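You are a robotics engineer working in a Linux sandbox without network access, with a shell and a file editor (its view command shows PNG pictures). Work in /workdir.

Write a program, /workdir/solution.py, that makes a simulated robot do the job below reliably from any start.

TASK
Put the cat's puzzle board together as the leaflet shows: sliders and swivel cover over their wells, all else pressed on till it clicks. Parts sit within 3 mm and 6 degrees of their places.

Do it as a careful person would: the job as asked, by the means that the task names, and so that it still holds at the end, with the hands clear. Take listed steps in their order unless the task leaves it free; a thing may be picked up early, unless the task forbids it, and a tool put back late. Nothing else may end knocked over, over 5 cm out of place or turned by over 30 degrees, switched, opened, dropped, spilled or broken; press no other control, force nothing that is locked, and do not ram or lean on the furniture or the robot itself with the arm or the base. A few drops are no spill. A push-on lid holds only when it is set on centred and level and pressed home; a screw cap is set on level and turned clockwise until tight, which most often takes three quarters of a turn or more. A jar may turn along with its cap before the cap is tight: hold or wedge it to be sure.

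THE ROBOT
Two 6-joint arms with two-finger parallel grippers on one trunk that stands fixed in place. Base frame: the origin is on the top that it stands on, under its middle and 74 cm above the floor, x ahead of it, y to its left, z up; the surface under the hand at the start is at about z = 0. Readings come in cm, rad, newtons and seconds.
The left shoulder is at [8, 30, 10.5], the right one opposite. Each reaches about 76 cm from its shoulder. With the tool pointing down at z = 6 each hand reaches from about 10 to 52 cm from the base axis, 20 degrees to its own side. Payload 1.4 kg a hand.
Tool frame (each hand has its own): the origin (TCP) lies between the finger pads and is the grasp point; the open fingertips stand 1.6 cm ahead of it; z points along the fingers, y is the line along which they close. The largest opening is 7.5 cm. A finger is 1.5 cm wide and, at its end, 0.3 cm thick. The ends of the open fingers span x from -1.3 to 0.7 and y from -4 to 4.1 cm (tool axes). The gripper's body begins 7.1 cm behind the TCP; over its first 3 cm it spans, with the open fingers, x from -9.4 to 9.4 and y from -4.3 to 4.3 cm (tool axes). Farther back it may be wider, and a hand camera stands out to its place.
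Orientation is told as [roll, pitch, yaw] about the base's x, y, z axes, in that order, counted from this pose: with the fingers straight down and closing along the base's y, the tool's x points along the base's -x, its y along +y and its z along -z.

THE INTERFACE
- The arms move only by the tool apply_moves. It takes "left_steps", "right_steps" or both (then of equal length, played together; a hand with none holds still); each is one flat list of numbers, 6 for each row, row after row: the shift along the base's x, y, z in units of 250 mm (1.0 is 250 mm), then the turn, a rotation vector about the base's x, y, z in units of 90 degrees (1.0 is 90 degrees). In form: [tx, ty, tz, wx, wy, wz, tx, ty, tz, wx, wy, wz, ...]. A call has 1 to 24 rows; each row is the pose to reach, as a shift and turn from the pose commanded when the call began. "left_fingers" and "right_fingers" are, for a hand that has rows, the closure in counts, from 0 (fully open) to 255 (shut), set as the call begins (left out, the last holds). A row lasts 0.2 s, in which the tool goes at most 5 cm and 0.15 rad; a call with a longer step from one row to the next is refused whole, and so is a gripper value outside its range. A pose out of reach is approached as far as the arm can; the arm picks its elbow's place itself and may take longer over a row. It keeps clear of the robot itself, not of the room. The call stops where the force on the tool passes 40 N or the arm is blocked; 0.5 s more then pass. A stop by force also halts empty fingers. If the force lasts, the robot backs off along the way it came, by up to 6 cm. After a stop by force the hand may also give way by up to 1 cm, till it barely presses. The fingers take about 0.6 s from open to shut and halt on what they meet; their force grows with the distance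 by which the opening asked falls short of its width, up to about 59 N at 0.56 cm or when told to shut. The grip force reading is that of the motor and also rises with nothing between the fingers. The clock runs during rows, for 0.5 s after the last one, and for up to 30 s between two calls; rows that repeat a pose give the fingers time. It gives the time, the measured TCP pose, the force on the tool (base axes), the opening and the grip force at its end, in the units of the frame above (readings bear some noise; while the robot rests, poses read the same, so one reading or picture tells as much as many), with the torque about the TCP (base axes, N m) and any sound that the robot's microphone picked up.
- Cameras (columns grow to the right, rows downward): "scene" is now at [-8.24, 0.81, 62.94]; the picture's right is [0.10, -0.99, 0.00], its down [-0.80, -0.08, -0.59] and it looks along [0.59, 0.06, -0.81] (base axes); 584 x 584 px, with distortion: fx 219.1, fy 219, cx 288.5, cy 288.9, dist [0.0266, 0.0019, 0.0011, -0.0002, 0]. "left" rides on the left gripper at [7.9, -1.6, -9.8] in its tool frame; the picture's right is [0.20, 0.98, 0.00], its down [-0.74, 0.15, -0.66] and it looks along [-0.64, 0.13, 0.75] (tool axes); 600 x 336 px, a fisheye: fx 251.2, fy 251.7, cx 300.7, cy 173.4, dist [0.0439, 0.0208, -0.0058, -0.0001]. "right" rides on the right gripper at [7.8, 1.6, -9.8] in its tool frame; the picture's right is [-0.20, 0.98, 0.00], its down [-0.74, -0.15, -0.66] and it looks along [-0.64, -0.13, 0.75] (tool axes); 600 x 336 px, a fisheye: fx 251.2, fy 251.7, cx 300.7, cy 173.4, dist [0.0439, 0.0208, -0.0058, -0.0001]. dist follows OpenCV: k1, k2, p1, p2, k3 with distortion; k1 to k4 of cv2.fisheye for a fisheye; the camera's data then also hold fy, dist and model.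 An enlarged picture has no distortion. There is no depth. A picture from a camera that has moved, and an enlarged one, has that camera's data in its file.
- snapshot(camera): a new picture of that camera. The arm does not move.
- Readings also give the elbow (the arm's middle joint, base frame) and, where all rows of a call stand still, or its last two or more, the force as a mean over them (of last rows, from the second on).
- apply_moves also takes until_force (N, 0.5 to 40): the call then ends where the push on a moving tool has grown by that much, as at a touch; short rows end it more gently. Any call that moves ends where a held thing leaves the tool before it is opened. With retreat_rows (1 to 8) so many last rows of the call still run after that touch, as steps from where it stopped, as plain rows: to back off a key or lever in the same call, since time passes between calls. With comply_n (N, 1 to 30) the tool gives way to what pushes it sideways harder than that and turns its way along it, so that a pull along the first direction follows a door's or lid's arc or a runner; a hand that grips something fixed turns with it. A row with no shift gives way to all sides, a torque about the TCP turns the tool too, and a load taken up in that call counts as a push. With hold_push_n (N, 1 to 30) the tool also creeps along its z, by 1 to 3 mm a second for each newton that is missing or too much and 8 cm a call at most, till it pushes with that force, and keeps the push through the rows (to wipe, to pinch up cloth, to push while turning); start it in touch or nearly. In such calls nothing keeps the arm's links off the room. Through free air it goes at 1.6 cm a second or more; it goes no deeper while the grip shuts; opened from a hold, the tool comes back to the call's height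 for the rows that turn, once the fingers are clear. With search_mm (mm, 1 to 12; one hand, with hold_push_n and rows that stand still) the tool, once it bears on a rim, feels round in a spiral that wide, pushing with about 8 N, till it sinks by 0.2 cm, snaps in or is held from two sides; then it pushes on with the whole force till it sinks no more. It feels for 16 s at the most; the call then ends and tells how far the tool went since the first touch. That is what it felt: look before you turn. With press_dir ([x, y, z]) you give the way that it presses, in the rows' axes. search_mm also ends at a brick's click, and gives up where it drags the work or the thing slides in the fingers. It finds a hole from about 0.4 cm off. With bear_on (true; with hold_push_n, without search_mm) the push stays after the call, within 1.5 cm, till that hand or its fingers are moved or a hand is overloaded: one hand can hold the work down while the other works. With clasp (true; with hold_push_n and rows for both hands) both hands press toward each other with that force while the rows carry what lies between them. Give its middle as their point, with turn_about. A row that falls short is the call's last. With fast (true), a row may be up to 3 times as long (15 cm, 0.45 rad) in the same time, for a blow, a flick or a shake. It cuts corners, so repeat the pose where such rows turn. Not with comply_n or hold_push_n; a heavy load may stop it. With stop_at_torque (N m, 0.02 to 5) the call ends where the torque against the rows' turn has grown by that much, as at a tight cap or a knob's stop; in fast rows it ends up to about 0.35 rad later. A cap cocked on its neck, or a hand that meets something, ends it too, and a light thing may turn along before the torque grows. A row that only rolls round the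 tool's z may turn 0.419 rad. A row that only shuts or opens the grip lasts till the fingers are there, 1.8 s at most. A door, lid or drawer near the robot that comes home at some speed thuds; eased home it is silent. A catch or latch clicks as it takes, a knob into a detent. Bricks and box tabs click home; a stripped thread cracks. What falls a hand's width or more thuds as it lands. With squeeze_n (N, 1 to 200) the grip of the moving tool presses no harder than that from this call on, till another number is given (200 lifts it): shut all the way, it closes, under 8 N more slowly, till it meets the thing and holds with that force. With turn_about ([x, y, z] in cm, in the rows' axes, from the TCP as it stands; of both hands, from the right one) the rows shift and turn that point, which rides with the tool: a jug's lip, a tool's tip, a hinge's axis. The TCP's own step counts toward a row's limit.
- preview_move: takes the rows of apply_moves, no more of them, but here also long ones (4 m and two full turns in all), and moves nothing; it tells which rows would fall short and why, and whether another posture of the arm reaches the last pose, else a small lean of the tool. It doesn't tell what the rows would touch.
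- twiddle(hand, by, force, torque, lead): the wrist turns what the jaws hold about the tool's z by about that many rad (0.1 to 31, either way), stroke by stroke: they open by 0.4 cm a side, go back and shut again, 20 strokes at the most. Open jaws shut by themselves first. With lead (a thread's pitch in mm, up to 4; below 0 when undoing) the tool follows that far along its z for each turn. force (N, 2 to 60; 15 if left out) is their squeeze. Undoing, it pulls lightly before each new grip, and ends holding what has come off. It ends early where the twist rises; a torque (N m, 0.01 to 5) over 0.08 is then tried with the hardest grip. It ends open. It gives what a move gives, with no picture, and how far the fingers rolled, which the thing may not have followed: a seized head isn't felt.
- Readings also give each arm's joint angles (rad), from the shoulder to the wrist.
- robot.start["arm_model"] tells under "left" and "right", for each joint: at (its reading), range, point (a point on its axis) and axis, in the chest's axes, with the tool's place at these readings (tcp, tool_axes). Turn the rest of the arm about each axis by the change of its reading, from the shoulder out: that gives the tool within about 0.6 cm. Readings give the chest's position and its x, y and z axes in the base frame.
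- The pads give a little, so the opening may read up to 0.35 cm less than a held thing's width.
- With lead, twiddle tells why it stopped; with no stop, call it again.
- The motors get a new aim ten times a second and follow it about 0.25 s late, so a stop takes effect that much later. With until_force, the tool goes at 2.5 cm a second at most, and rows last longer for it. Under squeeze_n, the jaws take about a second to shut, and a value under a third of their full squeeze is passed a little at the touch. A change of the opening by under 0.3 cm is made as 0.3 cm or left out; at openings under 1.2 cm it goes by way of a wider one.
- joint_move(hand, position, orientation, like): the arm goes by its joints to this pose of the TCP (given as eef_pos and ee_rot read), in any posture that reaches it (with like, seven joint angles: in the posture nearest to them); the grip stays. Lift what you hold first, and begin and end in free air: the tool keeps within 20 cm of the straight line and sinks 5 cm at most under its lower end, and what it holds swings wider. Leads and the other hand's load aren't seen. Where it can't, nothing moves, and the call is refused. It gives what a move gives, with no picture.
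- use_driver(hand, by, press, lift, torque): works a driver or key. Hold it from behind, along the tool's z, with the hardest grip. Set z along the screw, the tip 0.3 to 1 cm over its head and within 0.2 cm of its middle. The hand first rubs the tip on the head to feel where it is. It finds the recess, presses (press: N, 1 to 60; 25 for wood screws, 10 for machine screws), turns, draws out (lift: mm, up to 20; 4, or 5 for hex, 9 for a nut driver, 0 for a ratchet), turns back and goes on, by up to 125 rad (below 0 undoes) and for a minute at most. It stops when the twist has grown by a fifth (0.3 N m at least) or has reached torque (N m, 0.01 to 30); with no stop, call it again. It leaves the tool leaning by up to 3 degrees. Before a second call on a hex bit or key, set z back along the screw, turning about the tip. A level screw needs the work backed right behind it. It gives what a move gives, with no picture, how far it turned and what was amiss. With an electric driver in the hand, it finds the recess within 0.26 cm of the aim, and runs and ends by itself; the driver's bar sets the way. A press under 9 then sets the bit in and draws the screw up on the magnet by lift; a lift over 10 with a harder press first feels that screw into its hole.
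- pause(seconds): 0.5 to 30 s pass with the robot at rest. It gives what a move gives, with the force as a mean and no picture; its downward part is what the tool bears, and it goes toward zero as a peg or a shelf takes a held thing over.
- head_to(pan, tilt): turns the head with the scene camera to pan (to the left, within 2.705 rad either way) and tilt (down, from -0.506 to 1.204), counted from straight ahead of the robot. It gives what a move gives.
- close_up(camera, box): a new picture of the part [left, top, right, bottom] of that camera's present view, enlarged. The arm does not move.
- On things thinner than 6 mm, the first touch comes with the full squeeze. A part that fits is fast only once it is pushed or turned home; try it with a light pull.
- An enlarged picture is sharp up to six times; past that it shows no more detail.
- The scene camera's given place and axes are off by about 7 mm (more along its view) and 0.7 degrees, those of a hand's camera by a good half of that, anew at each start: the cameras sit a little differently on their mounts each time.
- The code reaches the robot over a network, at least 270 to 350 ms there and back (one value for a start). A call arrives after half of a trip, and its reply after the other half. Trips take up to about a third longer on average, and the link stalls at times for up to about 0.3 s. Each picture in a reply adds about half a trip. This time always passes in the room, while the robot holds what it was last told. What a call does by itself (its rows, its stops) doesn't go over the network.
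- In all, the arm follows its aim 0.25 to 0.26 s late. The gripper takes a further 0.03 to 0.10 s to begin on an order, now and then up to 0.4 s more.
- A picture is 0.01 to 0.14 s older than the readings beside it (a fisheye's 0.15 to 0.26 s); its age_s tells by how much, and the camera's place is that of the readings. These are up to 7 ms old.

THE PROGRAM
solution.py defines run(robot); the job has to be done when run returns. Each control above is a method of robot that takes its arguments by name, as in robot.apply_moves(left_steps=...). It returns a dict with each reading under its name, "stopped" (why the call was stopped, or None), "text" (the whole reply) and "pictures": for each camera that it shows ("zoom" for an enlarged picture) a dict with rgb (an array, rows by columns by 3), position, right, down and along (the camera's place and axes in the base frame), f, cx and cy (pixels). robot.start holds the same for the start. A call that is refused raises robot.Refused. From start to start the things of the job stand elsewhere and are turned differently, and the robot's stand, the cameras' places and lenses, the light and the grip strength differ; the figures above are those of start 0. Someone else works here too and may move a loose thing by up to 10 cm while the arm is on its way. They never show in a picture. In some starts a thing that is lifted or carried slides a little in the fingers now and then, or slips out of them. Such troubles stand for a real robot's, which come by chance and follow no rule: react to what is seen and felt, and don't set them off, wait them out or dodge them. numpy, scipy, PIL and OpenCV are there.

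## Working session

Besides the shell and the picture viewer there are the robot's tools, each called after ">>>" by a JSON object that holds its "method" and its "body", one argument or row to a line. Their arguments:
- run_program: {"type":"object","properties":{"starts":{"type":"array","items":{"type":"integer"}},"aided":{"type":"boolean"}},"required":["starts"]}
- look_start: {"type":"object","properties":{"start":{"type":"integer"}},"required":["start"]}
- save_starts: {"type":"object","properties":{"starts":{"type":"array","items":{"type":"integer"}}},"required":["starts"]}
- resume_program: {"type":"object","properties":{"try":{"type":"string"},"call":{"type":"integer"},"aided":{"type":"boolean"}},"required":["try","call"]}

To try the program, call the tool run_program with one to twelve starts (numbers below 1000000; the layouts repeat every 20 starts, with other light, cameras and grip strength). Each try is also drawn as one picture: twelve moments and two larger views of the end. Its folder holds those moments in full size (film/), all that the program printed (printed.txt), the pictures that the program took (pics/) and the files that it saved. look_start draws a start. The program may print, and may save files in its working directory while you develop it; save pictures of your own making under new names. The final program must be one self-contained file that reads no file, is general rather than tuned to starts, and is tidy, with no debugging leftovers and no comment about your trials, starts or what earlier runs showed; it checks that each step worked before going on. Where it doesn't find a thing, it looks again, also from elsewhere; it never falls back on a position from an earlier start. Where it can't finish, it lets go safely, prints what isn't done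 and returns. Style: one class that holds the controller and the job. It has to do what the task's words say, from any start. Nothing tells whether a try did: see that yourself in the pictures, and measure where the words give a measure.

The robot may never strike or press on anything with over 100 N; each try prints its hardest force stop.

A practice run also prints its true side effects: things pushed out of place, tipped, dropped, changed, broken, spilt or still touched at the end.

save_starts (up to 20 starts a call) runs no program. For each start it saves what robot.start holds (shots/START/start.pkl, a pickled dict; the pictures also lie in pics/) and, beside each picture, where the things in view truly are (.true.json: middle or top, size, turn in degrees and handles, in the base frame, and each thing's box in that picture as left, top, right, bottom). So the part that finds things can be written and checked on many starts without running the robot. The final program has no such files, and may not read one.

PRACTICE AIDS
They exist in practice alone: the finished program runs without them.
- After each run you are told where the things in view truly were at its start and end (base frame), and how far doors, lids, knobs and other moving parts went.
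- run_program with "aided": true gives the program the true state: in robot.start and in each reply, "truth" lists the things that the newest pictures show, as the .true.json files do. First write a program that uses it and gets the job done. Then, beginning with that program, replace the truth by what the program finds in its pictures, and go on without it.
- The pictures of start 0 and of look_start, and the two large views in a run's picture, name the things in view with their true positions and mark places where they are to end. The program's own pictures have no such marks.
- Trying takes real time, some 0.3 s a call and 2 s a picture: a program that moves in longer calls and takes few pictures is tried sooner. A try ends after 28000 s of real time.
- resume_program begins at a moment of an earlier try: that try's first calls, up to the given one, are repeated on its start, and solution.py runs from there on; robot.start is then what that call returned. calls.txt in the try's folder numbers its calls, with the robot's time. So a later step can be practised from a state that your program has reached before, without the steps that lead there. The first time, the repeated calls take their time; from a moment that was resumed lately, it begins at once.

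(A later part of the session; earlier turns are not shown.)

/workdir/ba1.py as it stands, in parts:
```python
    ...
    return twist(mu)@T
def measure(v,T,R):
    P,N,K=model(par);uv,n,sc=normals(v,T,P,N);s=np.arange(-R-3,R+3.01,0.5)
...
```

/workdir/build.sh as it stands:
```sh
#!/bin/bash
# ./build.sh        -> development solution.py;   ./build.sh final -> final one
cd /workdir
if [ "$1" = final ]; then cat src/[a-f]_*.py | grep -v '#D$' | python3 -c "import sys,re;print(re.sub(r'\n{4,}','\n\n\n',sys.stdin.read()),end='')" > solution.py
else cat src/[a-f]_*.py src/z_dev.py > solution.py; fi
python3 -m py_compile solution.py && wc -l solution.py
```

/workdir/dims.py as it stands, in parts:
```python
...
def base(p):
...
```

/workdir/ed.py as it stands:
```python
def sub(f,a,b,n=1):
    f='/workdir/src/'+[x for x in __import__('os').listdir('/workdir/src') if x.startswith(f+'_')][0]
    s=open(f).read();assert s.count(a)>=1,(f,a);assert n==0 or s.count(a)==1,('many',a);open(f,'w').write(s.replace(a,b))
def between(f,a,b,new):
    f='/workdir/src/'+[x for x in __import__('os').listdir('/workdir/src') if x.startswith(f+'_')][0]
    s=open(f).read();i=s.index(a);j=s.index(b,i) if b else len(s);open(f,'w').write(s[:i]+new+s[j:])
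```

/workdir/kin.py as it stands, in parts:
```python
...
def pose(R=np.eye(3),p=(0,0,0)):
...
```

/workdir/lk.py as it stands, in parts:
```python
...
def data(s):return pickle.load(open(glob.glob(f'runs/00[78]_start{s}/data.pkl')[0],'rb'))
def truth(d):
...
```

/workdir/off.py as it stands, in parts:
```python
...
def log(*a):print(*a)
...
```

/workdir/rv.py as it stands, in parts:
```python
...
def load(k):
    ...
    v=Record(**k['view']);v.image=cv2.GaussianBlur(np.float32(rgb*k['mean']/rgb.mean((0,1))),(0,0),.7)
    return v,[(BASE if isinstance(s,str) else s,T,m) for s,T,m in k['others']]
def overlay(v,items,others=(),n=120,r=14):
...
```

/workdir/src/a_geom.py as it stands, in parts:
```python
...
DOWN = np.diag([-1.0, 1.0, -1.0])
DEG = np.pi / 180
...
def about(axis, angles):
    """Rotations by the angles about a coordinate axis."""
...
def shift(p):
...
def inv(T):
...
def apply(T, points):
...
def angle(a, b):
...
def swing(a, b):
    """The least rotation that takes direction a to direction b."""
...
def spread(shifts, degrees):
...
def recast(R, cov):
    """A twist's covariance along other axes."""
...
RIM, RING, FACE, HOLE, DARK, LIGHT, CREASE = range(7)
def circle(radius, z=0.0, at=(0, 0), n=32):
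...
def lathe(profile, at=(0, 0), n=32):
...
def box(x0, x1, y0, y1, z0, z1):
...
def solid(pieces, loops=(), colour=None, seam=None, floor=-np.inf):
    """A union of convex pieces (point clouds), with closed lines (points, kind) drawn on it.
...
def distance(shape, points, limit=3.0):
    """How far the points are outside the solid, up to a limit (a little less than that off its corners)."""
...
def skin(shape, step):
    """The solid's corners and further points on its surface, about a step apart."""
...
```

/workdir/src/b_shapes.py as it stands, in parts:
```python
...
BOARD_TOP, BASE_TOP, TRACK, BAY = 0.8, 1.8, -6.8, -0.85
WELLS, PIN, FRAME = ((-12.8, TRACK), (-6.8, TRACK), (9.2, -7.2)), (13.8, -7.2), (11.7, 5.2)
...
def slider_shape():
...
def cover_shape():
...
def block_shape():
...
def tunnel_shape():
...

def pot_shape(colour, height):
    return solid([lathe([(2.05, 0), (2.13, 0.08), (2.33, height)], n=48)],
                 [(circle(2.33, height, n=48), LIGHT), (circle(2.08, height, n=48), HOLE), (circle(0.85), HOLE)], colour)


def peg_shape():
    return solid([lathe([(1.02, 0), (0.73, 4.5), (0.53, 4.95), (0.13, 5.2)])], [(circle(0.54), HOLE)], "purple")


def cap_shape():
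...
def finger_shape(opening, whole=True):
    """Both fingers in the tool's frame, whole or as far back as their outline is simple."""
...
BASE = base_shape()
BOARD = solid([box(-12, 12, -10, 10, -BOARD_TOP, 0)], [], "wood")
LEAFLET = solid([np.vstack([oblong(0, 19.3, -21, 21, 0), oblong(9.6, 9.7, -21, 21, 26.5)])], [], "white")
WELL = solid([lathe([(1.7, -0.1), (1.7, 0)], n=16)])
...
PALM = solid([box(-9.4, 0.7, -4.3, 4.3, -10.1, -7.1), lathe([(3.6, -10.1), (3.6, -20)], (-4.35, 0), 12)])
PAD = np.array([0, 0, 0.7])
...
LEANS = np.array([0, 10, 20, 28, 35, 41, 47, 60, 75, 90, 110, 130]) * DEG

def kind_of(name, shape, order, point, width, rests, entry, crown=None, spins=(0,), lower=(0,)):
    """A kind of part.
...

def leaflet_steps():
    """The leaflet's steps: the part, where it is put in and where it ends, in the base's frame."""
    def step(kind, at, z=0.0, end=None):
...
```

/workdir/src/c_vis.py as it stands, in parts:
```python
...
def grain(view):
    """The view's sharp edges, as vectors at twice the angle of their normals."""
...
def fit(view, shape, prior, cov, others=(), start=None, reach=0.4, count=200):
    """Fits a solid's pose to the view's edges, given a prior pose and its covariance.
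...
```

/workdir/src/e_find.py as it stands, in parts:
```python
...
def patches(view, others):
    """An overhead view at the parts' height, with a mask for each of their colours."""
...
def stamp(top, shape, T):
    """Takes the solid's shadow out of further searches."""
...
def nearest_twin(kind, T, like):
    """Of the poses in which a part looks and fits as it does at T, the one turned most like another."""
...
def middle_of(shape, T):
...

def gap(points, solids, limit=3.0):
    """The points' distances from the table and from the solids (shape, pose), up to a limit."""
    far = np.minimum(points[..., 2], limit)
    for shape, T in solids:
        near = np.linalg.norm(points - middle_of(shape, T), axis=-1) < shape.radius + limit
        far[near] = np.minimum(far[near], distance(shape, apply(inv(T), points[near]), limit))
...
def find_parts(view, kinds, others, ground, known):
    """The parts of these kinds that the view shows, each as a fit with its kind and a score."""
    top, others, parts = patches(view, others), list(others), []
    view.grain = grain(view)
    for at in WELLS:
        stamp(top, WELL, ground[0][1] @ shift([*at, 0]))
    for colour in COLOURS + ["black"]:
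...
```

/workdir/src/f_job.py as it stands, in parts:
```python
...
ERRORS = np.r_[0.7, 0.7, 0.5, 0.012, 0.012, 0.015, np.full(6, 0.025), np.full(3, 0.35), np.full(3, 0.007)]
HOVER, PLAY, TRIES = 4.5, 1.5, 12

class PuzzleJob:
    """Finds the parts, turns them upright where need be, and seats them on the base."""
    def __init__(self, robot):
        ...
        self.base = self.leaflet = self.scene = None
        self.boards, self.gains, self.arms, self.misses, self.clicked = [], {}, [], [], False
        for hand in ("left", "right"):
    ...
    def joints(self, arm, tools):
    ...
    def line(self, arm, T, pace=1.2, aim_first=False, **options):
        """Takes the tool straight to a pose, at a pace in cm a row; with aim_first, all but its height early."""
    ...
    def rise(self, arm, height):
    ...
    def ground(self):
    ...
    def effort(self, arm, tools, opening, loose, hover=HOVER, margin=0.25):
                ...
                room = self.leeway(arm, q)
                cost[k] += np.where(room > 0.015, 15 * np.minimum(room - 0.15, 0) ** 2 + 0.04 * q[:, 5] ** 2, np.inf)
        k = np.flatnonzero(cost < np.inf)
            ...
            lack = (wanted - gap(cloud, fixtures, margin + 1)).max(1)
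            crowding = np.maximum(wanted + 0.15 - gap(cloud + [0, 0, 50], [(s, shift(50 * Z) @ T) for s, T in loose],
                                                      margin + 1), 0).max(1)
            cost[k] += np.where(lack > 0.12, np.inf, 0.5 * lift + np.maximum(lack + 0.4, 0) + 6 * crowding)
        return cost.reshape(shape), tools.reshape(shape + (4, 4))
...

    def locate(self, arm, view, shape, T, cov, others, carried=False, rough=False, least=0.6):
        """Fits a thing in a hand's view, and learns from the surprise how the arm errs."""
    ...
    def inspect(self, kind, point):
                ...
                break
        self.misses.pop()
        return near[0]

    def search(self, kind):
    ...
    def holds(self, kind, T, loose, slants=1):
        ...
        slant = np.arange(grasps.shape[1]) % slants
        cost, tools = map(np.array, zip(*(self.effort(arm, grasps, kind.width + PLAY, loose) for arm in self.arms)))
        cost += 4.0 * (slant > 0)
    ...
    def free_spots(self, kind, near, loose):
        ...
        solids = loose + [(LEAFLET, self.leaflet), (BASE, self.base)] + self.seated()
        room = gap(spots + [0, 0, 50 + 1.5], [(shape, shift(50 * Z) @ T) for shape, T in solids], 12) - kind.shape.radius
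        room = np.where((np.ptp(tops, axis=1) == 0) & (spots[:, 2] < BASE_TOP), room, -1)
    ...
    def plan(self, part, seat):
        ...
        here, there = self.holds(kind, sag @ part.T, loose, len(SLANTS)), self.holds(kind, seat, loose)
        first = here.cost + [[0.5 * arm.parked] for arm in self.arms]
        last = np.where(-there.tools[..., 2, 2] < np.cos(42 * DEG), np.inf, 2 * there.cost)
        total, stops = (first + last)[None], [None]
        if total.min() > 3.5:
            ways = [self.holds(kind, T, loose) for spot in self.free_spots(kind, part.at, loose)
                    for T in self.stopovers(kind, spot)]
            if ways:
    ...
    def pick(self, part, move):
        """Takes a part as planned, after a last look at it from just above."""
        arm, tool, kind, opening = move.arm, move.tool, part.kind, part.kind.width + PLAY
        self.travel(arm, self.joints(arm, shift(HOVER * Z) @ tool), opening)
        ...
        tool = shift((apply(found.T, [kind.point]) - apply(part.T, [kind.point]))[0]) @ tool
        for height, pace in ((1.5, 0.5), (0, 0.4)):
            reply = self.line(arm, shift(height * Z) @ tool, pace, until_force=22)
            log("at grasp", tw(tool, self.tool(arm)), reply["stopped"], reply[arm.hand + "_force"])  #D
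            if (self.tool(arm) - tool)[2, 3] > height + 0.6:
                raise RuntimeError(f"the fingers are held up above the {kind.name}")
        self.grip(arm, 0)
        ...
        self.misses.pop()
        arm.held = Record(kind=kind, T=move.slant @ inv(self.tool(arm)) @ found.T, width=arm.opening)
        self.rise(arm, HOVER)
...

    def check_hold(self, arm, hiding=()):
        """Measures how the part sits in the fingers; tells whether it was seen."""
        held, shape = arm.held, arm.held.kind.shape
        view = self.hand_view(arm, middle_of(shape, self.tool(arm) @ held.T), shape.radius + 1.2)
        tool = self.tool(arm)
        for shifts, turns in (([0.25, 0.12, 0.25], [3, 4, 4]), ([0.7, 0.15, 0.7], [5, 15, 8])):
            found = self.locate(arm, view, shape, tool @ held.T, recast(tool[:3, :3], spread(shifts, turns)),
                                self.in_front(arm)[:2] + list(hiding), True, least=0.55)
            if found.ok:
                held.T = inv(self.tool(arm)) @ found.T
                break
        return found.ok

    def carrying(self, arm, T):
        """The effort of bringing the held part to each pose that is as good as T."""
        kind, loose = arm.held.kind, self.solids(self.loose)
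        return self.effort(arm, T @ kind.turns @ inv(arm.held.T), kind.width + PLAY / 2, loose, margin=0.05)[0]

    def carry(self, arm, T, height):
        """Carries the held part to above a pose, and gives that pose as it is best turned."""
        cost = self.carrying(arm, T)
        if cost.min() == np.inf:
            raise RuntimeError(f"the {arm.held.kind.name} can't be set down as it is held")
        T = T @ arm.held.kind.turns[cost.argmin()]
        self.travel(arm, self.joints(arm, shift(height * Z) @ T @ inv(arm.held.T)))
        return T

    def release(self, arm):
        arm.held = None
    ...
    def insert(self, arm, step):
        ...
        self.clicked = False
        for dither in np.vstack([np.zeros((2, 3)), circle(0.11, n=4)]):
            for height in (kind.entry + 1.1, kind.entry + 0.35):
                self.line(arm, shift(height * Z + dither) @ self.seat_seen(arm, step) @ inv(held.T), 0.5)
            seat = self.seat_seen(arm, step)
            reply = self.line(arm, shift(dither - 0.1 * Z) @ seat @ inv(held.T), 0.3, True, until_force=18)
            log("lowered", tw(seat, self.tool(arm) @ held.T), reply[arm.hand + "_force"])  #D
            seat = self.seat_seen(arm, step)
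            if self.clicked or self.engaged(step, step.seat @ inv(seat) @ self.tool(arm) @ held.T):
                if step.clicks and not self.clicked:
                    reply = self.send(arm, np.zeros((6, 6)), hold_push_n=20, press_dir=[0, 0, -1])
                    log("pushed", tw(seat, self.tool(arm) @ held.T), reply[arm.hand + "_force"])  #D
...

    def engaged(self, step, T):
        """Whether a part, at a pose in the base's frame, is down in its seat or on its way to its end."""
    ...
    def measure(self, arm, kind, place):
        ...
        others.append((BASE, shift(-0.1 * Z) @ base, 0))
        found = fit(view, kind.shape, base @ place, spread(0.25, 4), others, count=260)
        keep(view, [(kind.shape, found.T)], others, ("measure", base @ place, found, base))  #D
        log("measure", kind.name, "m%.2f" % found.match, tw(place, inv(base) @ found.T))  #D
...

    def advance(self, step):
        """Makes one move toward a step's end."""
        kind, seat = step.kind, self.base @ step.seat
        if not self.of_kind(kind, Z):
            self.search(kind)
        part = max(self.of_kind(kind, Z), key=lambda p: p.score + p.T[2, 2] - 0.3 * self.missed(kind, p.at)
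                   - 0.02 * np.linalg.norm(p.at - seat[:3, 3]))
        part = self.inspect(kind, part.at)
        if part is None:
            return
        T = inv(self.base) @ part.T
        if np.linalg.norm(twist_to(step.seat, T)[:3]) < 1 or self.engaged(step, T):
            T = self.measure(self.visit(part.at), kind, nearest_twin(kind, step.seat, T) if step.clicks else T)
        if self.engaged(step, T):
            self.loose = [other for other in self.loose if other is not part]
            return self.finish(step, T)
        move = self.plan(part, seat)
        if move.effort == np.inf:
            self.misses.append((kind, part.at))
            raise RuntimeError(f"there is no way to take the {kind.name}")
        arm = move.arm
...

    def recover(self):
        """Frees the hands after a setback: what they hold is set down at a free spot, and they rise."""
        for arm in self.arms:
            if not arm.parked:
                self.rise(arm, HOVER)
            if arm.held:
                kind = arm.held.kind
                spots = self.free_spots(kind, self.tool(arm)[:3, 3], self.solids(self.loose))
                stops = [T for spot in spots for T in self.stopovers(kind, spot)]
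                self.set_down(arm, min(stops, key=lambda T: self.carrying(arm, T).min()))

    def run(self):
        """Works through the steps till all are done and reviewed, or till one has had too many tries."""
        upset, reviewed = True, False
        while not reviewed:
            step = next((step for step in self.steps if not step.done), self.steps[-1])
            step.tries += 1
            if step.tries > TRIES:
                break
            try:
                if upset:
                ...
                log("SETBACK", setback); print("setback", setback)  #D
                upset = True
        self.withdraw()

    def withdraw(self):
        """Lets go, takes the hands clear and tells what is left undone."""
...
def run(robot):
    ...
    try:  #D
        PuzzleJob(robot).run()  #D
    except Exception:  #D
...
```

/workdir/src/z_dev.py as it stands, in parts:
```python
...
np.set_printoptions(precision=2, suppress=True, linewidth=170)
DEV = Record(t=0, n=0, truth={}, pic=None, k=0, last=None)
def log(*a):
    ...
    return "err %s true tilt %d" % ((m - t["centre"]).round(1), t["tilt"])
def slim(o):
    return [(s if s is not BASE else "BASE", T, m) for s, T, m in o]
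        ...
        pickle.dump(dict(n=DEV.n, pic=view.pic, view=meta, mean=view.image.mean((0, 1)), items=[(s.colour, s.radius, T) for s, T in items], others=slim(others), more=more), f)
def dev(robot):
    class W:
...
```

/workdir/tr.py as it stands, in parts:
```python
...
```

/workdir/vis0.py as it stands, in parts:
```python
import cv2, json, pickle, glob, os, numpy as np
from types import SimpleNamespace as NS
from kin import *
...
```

```bash
cd /workdir && python3 - <<'E'
from ed import *
# shapes
between('b','def pot_shape','def peg_shape','''def pot_shape(colour, height):
    return solid([lathe([(2.12, 0), (2.2, 0.08), (2.4, height)], n=48)],
                 [(circle(2.4, height, n=48), LIGHT), (circle(2.15, height, n=48), HOLE), (circle(0.87), HOLE)], colour)


''')
sub('b','''LEAFLET = solid(''','''FRINGE = solid([box(-12.45, 12.45, -10.45, 10.45, -BOARD_TOP, -0.4)])
LEAFLET = solid(''')
between('b','def kind_of','def leaflet_steps','''def kind_of(name, shape, order, point, width, rests, entry, crown=None, spins=(0,), lower=(0,), ends=()):
    """A kind of part.

    order: in how many ways it fits, turned about its z (0: in any).
    point, width: where it is gripped, and how wide it is there.
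    rests: what may point down, other than its underside, when it lies on a level top.
    entry: how far above its seat it first meets the base.
    crown: for pressing it home: the fingers' opening, the height at which they bear, and whether it is flat there.
    spins, lower: the headings of the fingers, and how far under that point they may take it, for different holds.
    ends: the turns about x that give holds by its two ends.
    Its grasps are tool poses in its own frame, by hold (rows) and by like-looking turn (columns).
    """
    R = (about(Z, np.multiply(spins, DEG))[:, None] @ DOWN @ about(Y, np.union1d(LEANS, -LEANS))).reshape(-1, 3, 3)
    holds = np.vstack([pose(R, point - by * Z - R @ PAD) for by in lower])
    holds = holds[distance(shape, apply(holds, skin(finger_shape(width + 0.8), 0.7)), 0.5).min(1) > 0]
    R = about(X, np.multiply(ends, DEG)) @ DOWN
    holds = np.vstack([holds, pose(R, shape.middle - R @ PAD)])
    turns = pose(about(Z, np.linspace(0, 2 * np.pi, order or 24, endpoint=False)))
    return Record(name=name, shape=shape, order=order, point=np.array(point, float), width=width, entry=entry,
                  opening=width + (1.5 if shape.radius > 3 else 1.1), crown=crown, skin=skin(shape, 0.7),
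                  rests=[swing(np.array(down, float), -Z) for down in [-Z, *rests]],
                  turns=turns, grasps=turns @ holds[:, None])


UP = (0.001, 0, 1)
SLIDER = kind_of("slider", slider_shape(), 4, (0, 0, 1.9), 1.6, [(0.87, 0, 0.5)], 0.8, spins=range(0, 90, 15))
BLOCK = kind_of("stop block", block_shape(), 4, (0, 0, 1.7), 4.4, [X], 0.8, (0, 2.2, True))
COVER = kind_of("swivel cover", cover_shape(), 1, (-4.6, 0, 2.0), 1.6, [(0.3, 0.75, 0.6), (0.3, -0.75, 0.6)], 2.2,
                spins=range(0, 360, 15))
CAP = kind_of("pin cap", cap_shape(), 0, (0, 0, 1.2), 2.08, [X, UP], 1.0, (0, 2.0, True), ends=(90, -90))
TUNNEL = kind_of("tunnel", tunnel_shape(), 2, (0, 0, 2.3), 5.6, [X, Y, UP], 0.55, (0, 5.4, True), [90])
POTS = [kind_of(f"{colour} pot", pot_shape(colour, height), 0, (0, 0, height - 1.3), 4.65, [X, UP], 1.05,
                (4.1, height, True))
        for colour, height in (("teal", 6.0), ("yellow", 4.7), ("orange", 3.4))]
PEG = kind_of("peg", peg_shape(), 0, (0, 0, 2.9), 1.7, [(1, 0, 0.065)], 1.16, (0, 5.2, False), lower=(0, 1))


''')
# job
sub('f','HOVER, PLAY, TRIES = 4.5, 1.5, 12','HOVER, TRIES = 4.5, 12')
sub('f','15 * np.minimum(room - 0.15, 0) ** 2','50 * np.minimum(room - 0.13, 0) ** 2')
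sub('f','''            crowding = np.maximum(wanted + 0.15 - gap(cloud + [0, 0, 50], [(s, shift(50 * Z) @ T) for s, T in loose],
                                                      margin + 1), 0).max(1)
''','''            unsure = loose + [(FRINGE, T) for T in self.boards]
            crowding = np.maximum(wanted + 0.15 - gap(cloud, unsure, margin + 1, table=False), 0).max(1)
''')
sub('f','''gap(spots + [0, 0, 50 + 1.5], [(shape, shift(50 * Z) @ T) for shape, T in solids], 12) - kind.shape.radius''','''gap(spots + 1.5 * Z, solids, 12, table=False) - kind.shape.radius''')
between('e','def gap(','    for shape, T in solids:\n        near','''def gap(points, solids, limit=3.0, table=True):
    """The points' distances from the solids (shape, pose) and from the table, up to a limit."""
    far = np.minimum(points[..., 2], limit) if table else np.full(points.shape[:-1], float(limit))
''')
sub('f','self.effort(arm, grasps, kind.width + PLAY, loose)','self.effort(arm, grasps, kind.opening, loose)')
sub('f','part.kind, part.kind.width + PLAY','part.kind, part.kind.opening')
between('f','    def carrying','    def release','''    def carrying(self, arm, T, height=3.0):
        """The effort of lowering the held part, from a height, to each pose that is as good as T."""
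        kind, loose = arm.held.kind, self.solids(self.loose)
        return self.effort(arm, T @ kind.turns @ inv(arm.held.T), kind.width + 0.7, loose, height, 0.05)[0]

    def carry(self, arm, T, height):
        """Carries the held part to above a pose, and gives that pose as it is best turned."""
        cost = self.carrying(arm, T, height)
        if cost.min() == np.inf:
            raise RuntimeError(f"the {arm.held.kind.name} can't be set down as it is held")
        T = T @ arm.held.kind.turns[cost.argmin()]
        self.travel(arm, self.joints(arm, shift(height * Z) @ T @ inv(arm.held.T)))
        return T

''')
# failed picks
sub('f','self.boards, self.gains, self.arms, self.misses, self.clicked = [], {}, [], [], False',
 'self.boards, self.gains, self.arms, self.clicked = [], {}, [], False\n        self.misses, self.fumbles = [], []')
sub('f','''        first = here.cost + [[0.5 * arm.parked] for arm in self.arms]
''','''        first = here.cost + [[0.5 * arm.parked] for arm in self.arms]
        for tool in self.fumbles:
            if np.linalg.norm(tool[:3, 3] - part.at) < 3.5:
                first += 3 * (np.abs(here.tools[..., :3, 1] @ tool[:3, 1]) > 0.9)
                first += 1.5 * (here.tools[..., :3, 2] @ tool[:3, 2] > 0.98)
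''')
sub('f','''        for height, pace in ((1.5, 0.5), (0, 0.4)):
            reply = self.line(arm, shift(height * Z) @ tool, pace, until_force=22)
''','''        self.fumbles.append(tool)
        for height, pace in ((1.5, 0.5), (0, 0.4)):
            reply = self.line(arm, shift(height * Z) @ tool, pace, until_force=22)
''')
sub('f','''                raise RuntimeError(f"the fingers are held up above''','''                keep(self.hand_view(arm), [(kind.shape, found.T)], [], ("held up", self.tool(arm), self.boards))  #D
                raise RuntimeError(f"the fingers are held up above''')
sub('f','''        self.misses.pop()
        arm.held = Record''','''        self.misses.pop()
        self.fumbles.pop()
        arm.held = Record''')
# insert
between('f','''        for dither in np.vstack''','''            seat = self.seat_seen(arm, step)
            reply = self.line(arm, shift(dither - 0.1''','''        for dither in np.vstack([np.zeros((2, 3)), circle(0.11, n=4)]):
            for height in (kind.entry + 1.1, kind.entry + 0.35):
                goal = shift(height * Z + dither) @ self.seat_seen(arm, step) @ inv(held.T)
                self.line(arm, goal, 0.5, until_force=25)
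                if (self.tool(arm) - goal)[2, 3] > 0.8:
                    raise RuntimeError(f"something is in the way of the {kind.name}")
''')
between('f','    def recover','    def run(self)','''    def recover(self):
        """Frees the hands after a setback: they rise, and what they hold is set down at a free spot."""
        for arm in self.arms:
            if not arm.parked:
                self.rise(arm, HOVER)
            if arm.held:
                kind, tool = arm.held.kind, self.tool(arm)
                spots = self.free_spots(kind, tool[:3, 3], self.solids(self.loose))
                stops = [T for spot in spots for T in self.stopovers(kind, spot)]
                costs = [self.carrying(arm, T).min() + 0.02 * np.linalg.norm((T - tool)[:3, 3]) + (T[2, 2] < 0.9)
                         for T in stops]
                if min(costs, default=np.inf) < np.inf:
                    self.set_down(arm, stops[np.argmin(costs)])
                    continue
                spot = min(spots, key=lambda spot: np.linalg.norm(spot - tool[:3, 3]), default=tool[:3, 3])
                self.line(arm, shift((spot - tool[:3, 3]) * [1, 1, 0]) @ tool, 2.0)
                self.line(arm, shift(-tool[2, 3] * Z) @ self.tool(arm), 0.5, until_force=15)
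                self.release(arm)

''')
sub('f','''                upset = True
        self.withdraw()''','''                upset = True
                DEV.setbacks += 1  #D
                if DEV.setbacks > DEV.most: break  #D
        self.withdraw()''')
sub('f','''        PuzzleJob(robot).run()  #D''','''        job = PuzzleJob(robot); job.steps = [job.steps[k] for k in DEV.steps]; job.run()  #D''')
sub('z','k=0, last=None)','k=0, last=None, setbacks=0, most=4, steps=range(6, 12))')
between('z','def slim','def dev(robot)','''KNOWN = {id(s): n for n, s in [("BASE", BASE), ("PALM", PALM), ("LEAFLET", LEAFLET)] + [(k.name, k.shape) for k in [SLIDER, BLOCK, COVER, CAP, TUNNEL, PEG] + POTS]}
def slim(o):
    return [(KNOWN.get(id(s)) or [s.points[p] for p in s.pieces], T, m) for s, T, m in o]
def keep(view, items, others, more):
    DEV.k += 1
    meta = {k: v for k, v in vars(view).items() if k not in ("image", "grain")}
    if more[0] == "scan": more = (*more[:2], [T for _, T in more[2]])
    with open("views.pkl", "ab") as f:
        pickle.dump(dict(n=DEV.n, pic=view.pic, view=meta, mean=view.image.mean((0, 1)), items=[(s.colour, s.radius, T) for s, T in items], others=slim(others), more=more), f)
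''')
s=open('rv.py').read()
s=s.replace("[(BASE if isinstance(s,str) else s,T,m) for s,T,m in k['others']]","[((KN[s].shape if s in KN else globals()[s]) if isinstance(s,str) else solid(s),T,m) for s,T,m in k['others']]")
open('rv.py','w').write(s)
E
grep -n "PLAY" src/*; python3 - <<'E'
import pickle
d=pickle.load(open('/workdir/runs/007_start0/data.pkl','rb'));print({t['name']:t['size'] for t in d[2][0]['truth']})
E
```

```text
{'cat puzzle base': [34.0, 23.0, 4.0], 'green slider': [4.4, 4.4, 3.0], 'yellow swivel cover': [7.9, 4.5, 3.0], 'teal treat pot': [4.6, 4.8, 6.0], 'yellow treat pot': [4.6, 4.8, 4.7], 'orange treat pot': [4.6, 4.8, 3.4], 'purple peg': [2.1, 2.1, 5.2], 'red stop block': [4.4, 4.4, 2.2], 'blue tunnel': [5.6, 7.5, 5.4], 'black pin cap': [2.1, 2.1, 2.0], 'treat pot board': [20.0, 24.0, 0.8]}
```

```bash
cd /workdir && python3 - <<'E'
from ed import *
sub('b','opening=width + (1.5 if shape.radius > 3 else 1.1)','opening=width + min(0.6 + width / 4, 1.5)')
sub('e','''    top, others, parts = patches(view, others), list(others), []
    view.grain = grain(view)
    for at in WELLS:
        stamp(top, WELL, ground[0][1] @ shift([*at, 0]))''','''    top, base, parts = patches(view, others), ground[0][1], []
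    others = others + [(BASE, shift(-0.1 * Z) @ base, 0)]
    view.grain = grain(view)
    for at in WELLS:
        stamp(top, WELL, base @ shift([*at, 0]))''')
sub('f','''    def locate(self, arm, view, shape, T, cov, others, carried=False, rough=False, least=0.6):''','''    def locate(self, arm, view, shape, T, cov, others, carried=False, rough=False, least=0.6):''')
between('f','    def check_hold','    def carrying','''    def check_hold(self, arm, hiding=()):
        """Measures how the part sits in the fingers; tells whether it was seen.

        The part is taken to sit much as before, unless the picture bears out another pose clearly better.
        """
        held, shape = arm.held, arm.held.kind.shape
        view = self.hand_view(arm, middle_of(shape, self.tool(arm) @ held.T), shape.radius + 1.2)
        tool, others = self.tool(arm), self.in_front(arm)[:2] + list(hiding)
        best = Record(match=0.0)
        if held.match:
            best = fit(view, shape, tool @ held.T, spread(0.05, 0.7), others, reach=0.15, count=260)
            best.T = inv(tool) @ best.T
            keep(view, [(shape, tool @ best.T)], others, ("hold", tool @ held.T, best))  #D
            log("hold", "m%.2f" % best.match, tw(held.T, best.T))  #D
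        for shifts, turns in (([0.25, 0.12, 0.25], [3, 4, 4]), ([0.7, 0.15, 0.7], [5, 15, 8])):
            if best.match < max(held.match - 0.1, 0.6):
                tool = self.tool(arm)
                found = self.locate(arm, view, shape, tool @ held.T, recast(tool[:3, :3], spread(shifts, turns)),
                                    others, True)
                if found.match > best.match + 0.08:
                    best = Record(match=found.match, T=inv(self.tool(arm)) @ found.T)
        if best.match > 0.5:
            held.T, held.match = best.T, best.match
        return best.match > 0.5

''')
sub('f','width=arm.opening)','width=arm.opening, match=0.0)')
between('f','''        found = fit(view, kind.shape, base @ place, spread(0.25, 4)''','''        keep(view, [(kind.shape, found.T)], others, ("measure"''','''        found = fit(view, kind.shape, base @ place, spread([0.25, 0.25, 0.05], [0.5, 0.5, 4]), others, count=260)
        askew = fit(view, kind.shape, base @ place, spread(0.35, 5), others, count=260)
        log("   askew m%.2f" % askew.match, tw(place, inv(base) @ askew.T), "level m%.2f" % found.match)  #D
        if askew.match > found.match + 0.12:
            found = askew
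''')
between('f','    def advance','        move = self.plan(part, seat)','''    def advance(self, step):
        """Makes one move toward a step's end."""
        kind, seat = step.kind, self.base @ step.seat
        if not self.of_kind(kind, Z):
            self.search(kind)
        part = max(self.of_kind(kind, Z), key=lambda p: p.score + p.T[2, 2] - 0.6 * self.missed(kind, p.at)
                   - 0.02 * np.linalg.norm(p.at - seat[:3, 3]) + 3 * (distance(BASE, apply(inv(self.base), [p.at]))[0] < 3))
        part = self.inspect(kind, part.at)
        if part is None:
            return
        T = nearest_twin(kind, inv(self.base) @ part.T, step.seat)
        place = pose(T[:3, :3] if kind is COVER else np.eye(3), self.way_point(step, T))
        if np.linalg.norm((T - place)[:3, 3]) < 1:
            with suppress(RuntimeError):
                T = self.measure(self.visit(part.at), kind, pose(swing(place[:3, 2], Z) @ place[:3, :3], place[:3, 3]))
        if self.engaged(step, T):
            self.loose = [other for other in self.loose if other is not part]
            self.clicked = False
            return self.finish(step, T)
''')
between('f','    def engaged','    def measure','''    def way_point(self, step, T):
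        """The point of a part's way from its seat to its end that is nearest to a pose in the base's frame."""
        ends = step.seat[:3, 3], step.end[:3, 3]
        return np.clip(T[:3, 3], np.minimum(*ends) - 0.6 * X * (step.kind is SLIDER), np.maximum(*ends))

    def engaged(self, step, T):
        """Whether a part, at a pose in the base's frame, is down in its seat or on its way to its end."""
        off = T[:3, 3] - self.way_point(step, T)
        return np.linalg.norm(off[:2]) < 0.3 and off[2] < 0.2 + 0.2 * step.clicks and angle(T[:3, 2], Z) < 4.5 * DEG

''')
sub('a','from types import','from contextlib import suppress\nfrom types import')
sub('f','''                if step.clicks and not self.clicked:
''','''                if step.clicks and not self.clicked and angle(self.tool(arm)[:3, 2], -Z) < 25 * DEG:
''')
E
./build.sh && cat offall.sh && OMP_NUM_THREADS=1 python3 off.py 9 13 16 6 2>&1 | grep "plan\|time\|Error\|line" | cut -c1-150
```

```text
1802 solution.py
(OMP_NUM_THREADS=1 python3 off.py 0 1 2 3 4 5 6 7 8 9 > v/o1.txt 2>&1 &  OMP_NUM_THREADS=1 python3 off.py 10 11 12 13 14 15 16 17 18 19 > v/o2.txt 2>&1; wait); cat v/o1.txt v/o2.txt | grep '^plan\|^time\|Error\|line\|^sag' | awk '/^time/{printf "\n%d: ", n++;next} /^sag/{s=$0;sub(/.*err /,"",s);gsub(/[][]/,"",s);split(s,e," ");d=sqrt(e[1]^2+e[2]^2+e[3]^2);next} /^plan/{for(i=1;i<=NF;i++){if($i=="best")b=$(i+1)};printf "%s%s%s ", substr($2,1,2), (b>3?b:""), (d>.9?"!" sprintf("%.1f",d):"");next}{print}'
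time 20.54269003868103
plan slider direct 0.6 best 0.6 1 pick 0.0 (0.5 0.0) lean 8 None
plan slider direct 0.7 best 0.7 1 pick 0.1 (0.5 0.0) lean 10 None
plan stop block direct 1.4 best 1.4 1 pick 0.1 (0.5 0.8) lean 11 None
plan swivel cover direct 0.5 best 0.5 1 pick 0.0 (0.5 0.0) lean 1 None
plan pin cap direct inf best 7.9 1 pick 0.7 (1.1 0.0) lean 1 (array([ 40., -31.,   2.]), np.float64(0.0))
plan tunnel direct 4.9 best 4.9 1 pick 4.2 (4.7 0.2) lean 10 None
plan teal pot direct 3.7 best 3.7 0 pick 1.2 (0.5 0.1) lean 49 None
plan yellow pot direct 0.9 best 0.9 0 pick 0.3 (0.5 0.1) lean 20 None
plan orange pot direct 0.8 best 0.8 0 pick 0.0 (0.5 0.3) lean 9 None
plan peg direct inf best 9.5 0 pick 0.6 (1.1 0.0) lean 7 (array([35., 42.,  2.]), np.float64(-0.1))
plan peg direct inf best 9.7 0 pick 0.8 (1.2 0.0) lean 6 (array([42., 35.,  2.]), np.float64(-0.1))
plan peg direct inf best 10.2 0 pick 1.1 (1.4 0.1) lean 15 (array([42., 31.,  2.]), np.float64(-0.1))
time 19.525713205337524
plan slider direct 0.5 best 0.5 1 pick 0.0 (0.5 0.0) lean 6 None
plan slider direct 0.5 best 0.5 1 pick 0.0 (0.5 0.0) lean 0 None
plan stop block direct 1.2 best 1.2 1 pick 0.0 (0.5 0.7) lean 1 None
plan swivel cover direct 0.5 best 0.5 1 pick 0.0 (0.5 0.0) lean 1 None
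plan pin cap direct inf best 7.8 1 pick 0.6 (0.8 0.0) lean 1 (array([ 34., -34.,   2.]), np.float64(0.0))
plan tunnel direct 0.7 best 0.7 1 pick 0.0 (0.5 0.0) lean 7 None
plan teal pot direct 2.5 best 2.5 0 pick 0.8 (0.7 0.1) lean 38 None
plan yellow pot direct 1.0 best 1.0 0 pick 0.4 (0.6 0.1) lean 23 None
plan orange pot direct 1.1 best 1.1 0 pick 0.2 (0.5 0.1) lean 19 None
plan peg direct inf best 9.9 0 pick 0.6 (1.1 0.0) lean 3 (array([29., 29.,  2.]), np.float64(-0.1))
plan peg direct inf best 9.8 0 pick 0.6 (1.1 0.0) lean 3 (array([19., 24.,  1.]), np.float64(-0.1))
plan peg direct inf best 9.8 0 pick 0.6 (1.1 0.0) lean 3 (array([33., 29.,  2.]), np.float64(-0.1))
time 19.840652227401733
plan slider direct 0.5 best 0.5 1 pick 0.0 (0.5 0.0) lean 0 None
plan slider direct 0.5 best 0.5 1 pick 0.0 (0.5 0.0) lean 0 None
plan stop block direct 1.3 best 1.3 1 pick 0.0 (0.5 0.7) lean 1 None
plan swivel cover direct 0.6 best 0.6 1 pick 0.0 (0.5 0.0) lean 1 None
plan pin cap direct 5.3 best 5.3 1 pick 2.8 (1.0 0.0) lean 65 None
plan tunnel direct 0.7 best 0.7 1 pick 0.1 (0.6 0.0) lean 2 None
plan teal pot direct inf best 8.6 0 pick 0.6 (1.1 0.1) lean 26 (array([18., 19.,  2.]), np.float64(0.0))
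plan yellow pot direct 1.0 best 1.0 0 pick 0.3 (0.5 0.2) lean 21 None
plan orange pot direct 1.1 best 1.1 0 pick 0.2 (0.5 0.1) lean 18 None
plan peg direct inf best 6.3 0 pick 2.2 (1.3 0.0) lean 46 (array([17., 23.,  0.]), np.float64(1.0))
plan peg direct 0.6 best 0.6 0 pick 0.0 (0.5 0.1) lean 9 None
plan peg direct inf best 9.6 0 pick 0.6 (1.1 0.0) lean 6 (array([16., -3.,  1.]), np.float64(-0.1))
time 18.710291147232056
plan slider direct 0.7 best 0.7 1 pick 0.0 (0.5 0.0) lean 0 None
plan slider direct 0.7 best 0.7 1 pick 0.0 (0.5 0.0) lean 0 None
plan stop block direct 2.6 best 2.6 1 pick 0.5 (0.7 0.7) lean 10 None
plan swivel cover direct 0.6 best 0.6 1 pick 0.1 (0.5 0.0) lean 9 None
plan pin cap direct 8.0 best 7.8 1 pick 0.6 (1.1 0.0) lean 15 (array([ 40., -25.,   2.]), np.float64(0.0))
plan tunnel direct 0.8 best 0.8 1 pick 0.1 (0.6 0.1) lean 13 None
plan teal pot direct inf best 6.6 0 pick 0.0 (0.5 0.1) lean 1 (array([18., 10.,  2.]), np.float64(0.0))
plan yellow pot direct 0.9 best 0.9 0 pick 0.3 (0.5 0.1) lean 22 None
plan orange pot direct 0.9 best 0.9 0 pick 0.3 (0.7 0.1) lean 8 None
plan peg direct 4.9 best 4.9 0 pick 2.0 (1.1 0.0) lean 47 None
plan peg direct inf best 9.7 0 pick 0.8 (1.2 0.0) lean 4 (array([50., 31.,  2.]), np.float64(-0.1))
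plan peg direct inf best 9.7 0 pick 0.6 (1.1 0.1) lean 5 (array([16., -3.,  1.]), np.float64(-0.1))
```

```bash
cd /workdir && python3 - <<'E'
from ed import *
between('f','''        T = nearest_twin(kind, inv(self.base) @ part.T, step.seat)
''','''        if self.engaged(step, T):
            self.loose''','''        T, at = inv(self.base) @ part.T, apply(inv(self.base), [part.at])[0]
        place = pose(swing(T[:3, 2], Z) @ T[:3, :3] if kind is COVER else np.eye(3), self.way_point(step, at))
        if np.linalg.norm(middle_of(kind.shape, place) - at) < 1.3:
            with suppress(RuntimeError):
                T = self.measure(self.visit(part.at), kind, place)
''')
between('f','    def way_point','''        return np.linalg.norm(off[:2]) < 0.3''','''    def way_point(self, step, point):
        """The nearest point of a part's way from its seat to its end; in the base's frame."""
        ends = step.seat[:3, 3], step.end[:3, 3]
        return np.clip(point, np.minimum(*ends) - 0.6 * X * (step.kind is SLIDER), np.maximum(*ends))

    def engaged(self, step, T):
        """Whether a part, at a pose in the base's frame, is down in its seat or on its way to its end."""
        off = T[:3, 3] - self.way_point(step, T[:3, 3])
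''')
E
./build.sh
```

```text
1802 solution.py
```

>>> {"method": "run_program", "body": {
  "starts": [0,3,16,19],
  "aided": true
}}

```text
start 0: the program ran to its end; ended at 658 s after 310 calls; force stops 2, the hardest at 46 N; side effects: none; picture: runs/014_start0/film.png
truly, at the start (base frame, cm): cat puzzle base middle [27.6, 8.8, 2.0], turned -90.0 degrees; green slider middle [36.3, -15.2, 2.3], turned 124.0 degrees; green slider middle [21.5, -24.7, 2.2], turned -24.0 degrees; yellow swivel cover middle [31.5, -28.0, 2.3], turned -90.0 degrees; teal treat pot middle [22.2, 39.8, 3.0], turned -148.0 degrees; yellow treat pot middle [47.0, 46.1, 2.9], turned -52.0 degrees; orange treat pot middle [38.2, 31.3, 2.5], turned 75.0 degrees; purple peg middle [33.1, 46.0, 1.7], turned -34.0 degrees; purple peg middle [42.8, 39.1, 1.7], turned -94.0 degrees; purple peg middle [34.3, 38.1, 1.7], turned -12.0 degrees; red stop block middle [45.5, -16.5, 1.9], turned -136.0 degrees; blue tunnel middle [45.9, -30.3, 3.5], turned 71.0 degrees; black pin cap middle [23.6, -33.3, 1.8], turned -69.0 degrees; slider board middle [34.0, -23.5, 0.4], turned -90.0 degrees; treat pot board middle [34.0, 37.5, 0.4], turned -90.0 degrees; cat puzzle leaflet middle [60.5, 13.0, 13.3], turned -95.0 degrees
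truly, at the end (base frame, cm): cat puzzle base middle [27.6, 8.8, 2.0], turned -90.0 degrees; green slider middle [36.3, -15.2, 2.3], turned 124.0 degrees; green slider middle [21.5, -24.7, 2.2], turned -24.0 degrees; yellow swivel cover middle [31.5, -28.0, 2.3], turned -90.0 degrees; teal treat pot middle [34.8, 21.3, 4.8], turned 161.0 degrees; yellow treat pot middle [34.8, 14.3, 4.2], turned -100.0 degrees; orange treat pot middle [34.8, 7.3, 3.5], turned 47.0 degrees; purple peg middle [28.2, 41.6, 3.4], turned 76.0 degrees; purple peg middle [39.0, 25.8, 1.4], turned -125.0 degrees; purple peg middle [32.6, 33.0, 1.8], turned 101.0 degrees; red stop block middle [45.5, -16.5, 1.9], turned -136.0 degrees; blue tunnel middle [45.9, -30.3, 3.5], turned 72.0 degrees; black pin cap middle [23.6, -33.3, 1.8], turned -69.0 degrees; treat pot board middle [33.6, 36.7, 0.4], turned -87.0 degrees
setback the fingers didn't close on the peg
setback something is in the way of the peg
setback something is in the way of the peg
setback the fingers didn't close on the peg
setback the peg can't be set down as it is held
not done: peg, peg, peg

start 3: the program ran to its end; ended at 870 s after 490 calls; force stops 1, the hardest at 42 N; side effects: none; picture: runs/014_start3/film.png
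truly, at the start (base frame, cm): cat puzzle base middle [36.8, -6.8, 2.0], turned -92.0 degrees; green slider middle [30.5, -32.5, 2.3], turned -90.0 degrees; green slider middle [38.5, -32.5, 2.3], turned -90.0 degrees; yellow swivel cover middle [28.8, -39.6, 2.3], turned -174.0 degrees; teal treat pot middle [39.0, 17.5, 3.8], turned -90.0 degrees; yellow treat pot middle [28.8, 32.3, 3.2], turned 98.0 degrees; orange treat pot middle [37.7, 32.1, 2.5], turned -151.0 degrees; purple peg middle [45.4, 24.6, 1.7], turned 44.0 degrees; purple peg middle [28.4, 22.3, 1.7], turned -124.0 degrees; purple peg middle [45.4, 30.6, 1.7], turned 95.0 degrees; red stop block middle [47.0, -32.5, 1.9], turned -90.0 degrees; blue tunnel middle [50.2, -43.5, 3.5], turned -82.0 degrees; black pin cap middle [39.2, -25.3, 1.2], turned 88.0 degrees; treat pot board middle [39.0, 22.5, 0.4], turned -90.0 degrees; slider board middle [39.0, -38.5, 0.4], turned -90.0 degrees; cat puzzle leaflet middle [66.9, -9.9, 13.3], turned -88.0 degrees
truly, at the end (base frame, cm): cat puzzle base middle [36.8, -6.8, 2.0], turned -92.0 degrees; green slider middle [30.5, -32.5, 2.3], turned -90.0 degrees; green slider middle [38.5, -32.5, 2.3], turned -90.0 degrees; yellow swivel cover middle [28.8, -39.6, 2.3], turned -174.0 degrees; teal treat pot middle [44.5, 5.4, 4.8], turned -100.0 degrees; yellow treat pot middle [44.2, -1.6, 4.2], turned 50.0 degrees; orange treat pot middle [44.0, -8.6, 3.5], turned 152.0 degrees; purple peg middle [46.3, 24.3, 1.8], turned 104.0 degrees; purple peg middle [34.2, 19.0, 1.8], turned -116.0 degrees; purple peg middle [46.0, 30.3, 1.7], turned 167.0 degrees; red stop block middle [47.0, -32.5, 1.9], turned -90.0 degrees; blue tunnel middle [50.2, -43.5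, 3.5], turned -82.0 degrees; black pin cap middle [39.2, -25.3, 1.2], turned 88.0 degrees; slider board middle [39.0, -38.5, 0.4], turned -90.0 degrees
setback the yellow pot doesn't get to its end
setback something is in the way of the peg
setback something is in the way of the peg
setback something is in the way of the peg
setback something is in the way of the peg
not done: peg, peg, peg

start 16: the program ran to its end; ended at 1001 s after 595 calls; force stops 0; side effects: none; picture: runs/014_start16/film.png
truly, at the start (base frame, cm): cat puzzle base middle [35.0, -3.0, 2.0], turned -90.0 degrees; green slider middle [30.5, -27.5, 2.3], turned -90.0 degrees; green slider middle [38.5, -27.5, 2.3], turned -90.0 degrees; yellow swivel cover middle [37.3, -40.4, 2.3], turned -71.0 degrees; teal treat pot middle [53.8, 49.9, 2.2], turned -93.0 degrees; yellow treat pot middle [25.6, 26.8, 2.8], turned 137.0 degrees; orange treat pot middle [48.8, 18.7, 2.5], turned 152.0 degrees; purple peg middle [25.9, 36.6, 0.9], turned -152.0 degrees; purple peg middle [32.1, 34.3, 1.7], turned 47.0 degrees; purple peg middle [42.5, 45.6, 1.0], turned 66.0 degrees; red stop block middle [46.2, -25.2, 1.9], turned 48.0 degrees; blue tunnel middle [46.6, -44.5, 3.4], turned 3.0 degrees; black pin cap middle [28.7, -44.8, 1.0], turned 178.0 degrees; treat pot board middle [39.0, 27.5, 0.4], turned -90.0 degrees; slider board middle [39.0, -33.5, 0.4], turned -90.0 degrees; cat puzzle leaflet middle [65.4, -0.5, 13.3], turned -88.0 degrees
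truly, at the end (base frame, cm): cat puzzle base middle [35.0, -3.0, 2.0], turned -90.0 degrees; green slider middle [30.5, -27.5, 2.3], turned -90.0 degrees; green slider middle [38.5, -27.5, 2.3], turned -90.0 degrees; yellow swivel cover middle [37.3, -40.4, 2.3], turned -71.0 degrees; teal treat pot middle [42.2, 9.5, 4.8], turned -89.0 degrees; yellow treat pot middle [42.2, 2.5, 4.2], turned -19.0 degrees; orange treat pot middle [42.2, -4.5, 3.5], turned 116.0 degrees; purple peg middle [35.4, 6.0, 4.5], turned 144.0 degrees; purple peg middle [15.5, 0.7, 2.6], turned -174.0 degrees; purple peg middle [42.5, 45.6, 1.0], turned 66.0 degrees; red stop block middle [46.2, -25.2, 1.9], turned 48.0 degrees; blue tunnel middle [46.6, -44.5, 3.4], turned 3.0 degrees; black pin cap middle [28.7, -44.8, 1.0], turned 178.0 degrees
setback the peg doesn't go into its seat
setback the fingers are held up above the peg
setback the peg isn't where it was
setback the peg doesn't go into its seat
setback the peg doesn't go into its seat
not done: peg, peg

start 19: the program ran to its end; ended at 840 s after 461 calls; force stops 1, the hardest at 48 N; side effects: none; picture: runs/014_start19/film.png
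truly, at the start (base frame, cm): cat puzzle base middle [32.1, 2.9, 2.0], turned -93.0 degrees; green slider middle [30.5, -22.5, 2.3], turned -90.0 degrees; green slider middle [38.5, -22.5, 2.3], turned -90.0 degrees; yellow swivel cover middle [38.3, -38.0, 2.3], turned -173.0 degrees; teal treat pot middle [42.6, 29.5, 3.0], turned -58.0 degrees; yellow treat pot middle [31.0, 27.5, 3.2], turned -90.0 degrees; orange treat pot middle [40.3, 42.1, 2.5], turned -175.0 degrees; purple peg middle [56.1, 19.2, 1.0], turned -19.0 degrees; purple peg middle [44.1, 36.9, 1.8], turned 26.0 degrees; purple peg middle [49.5, 36.7, 1.7], turned -104.0 degrees; red stop block middle [49.8, -26.1, 1.9], turned -112.0 degrees; blue tunnel middle [47.5, -34.5, 3.5], turned 5.0 degrees; black pin cap middle [29.7, -30.4, 1.8], turned -136.0 degrees; slider board middle [39.0, -28.5, 0.4], turned -90.0 degrees; treat pot board middle [39.0, 32.5, 0.4], turned -90.0 degrees; cat puzzle leaflet middle [66.6, 2.3, 13.3], turned -93.0 degrees
truly, at the end (base frame, cm): cat puzzle base middle [32.1, 2.8, 2.0], turned -93.0 degrees; green slider middle [30.5, -22.5, 2.3], turned -90.0 degrees; green slider middle [38.5, -22.5, 2.3], turned -90.0 degrees; yellow swivel cover middle [38.3, -38.0, 2.3], turned -173.0 degrees; teal treat pot middle [39.8, 15.0, 4.8], turned -123.0 degrees; yellow treat pot middle [39.5, 8.0, 4.2], turned -122.0 degrees; orange treat pot middle [39.2, 1.0, 3.5], turned 111.0 degrees; purple peg middle [33.7, 7.6, 2.7], turned -32.0 degrees; purple peg middle [19.9, -24.0, 1.0], turned -4.0 degrees; purple peg middle [49.5, 36.7, 1.7], turned -103.0 degrees; red stop block middle [49.8, -26.1, 1.9], turned -112.0 degrees; blue tunnel middle [47.5, -34.5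, 3.5], turned 5.0 degrees; black pin cap middle [29.7, -30.4, 1.8], turned -136.0 degrees
setback the peg slipped out
setback the peg doesn't go into its seat
setback something is in the way of the peg
setback something is in the way of the peg
setback the peg slipped out
not done: peg, peg, peg
```

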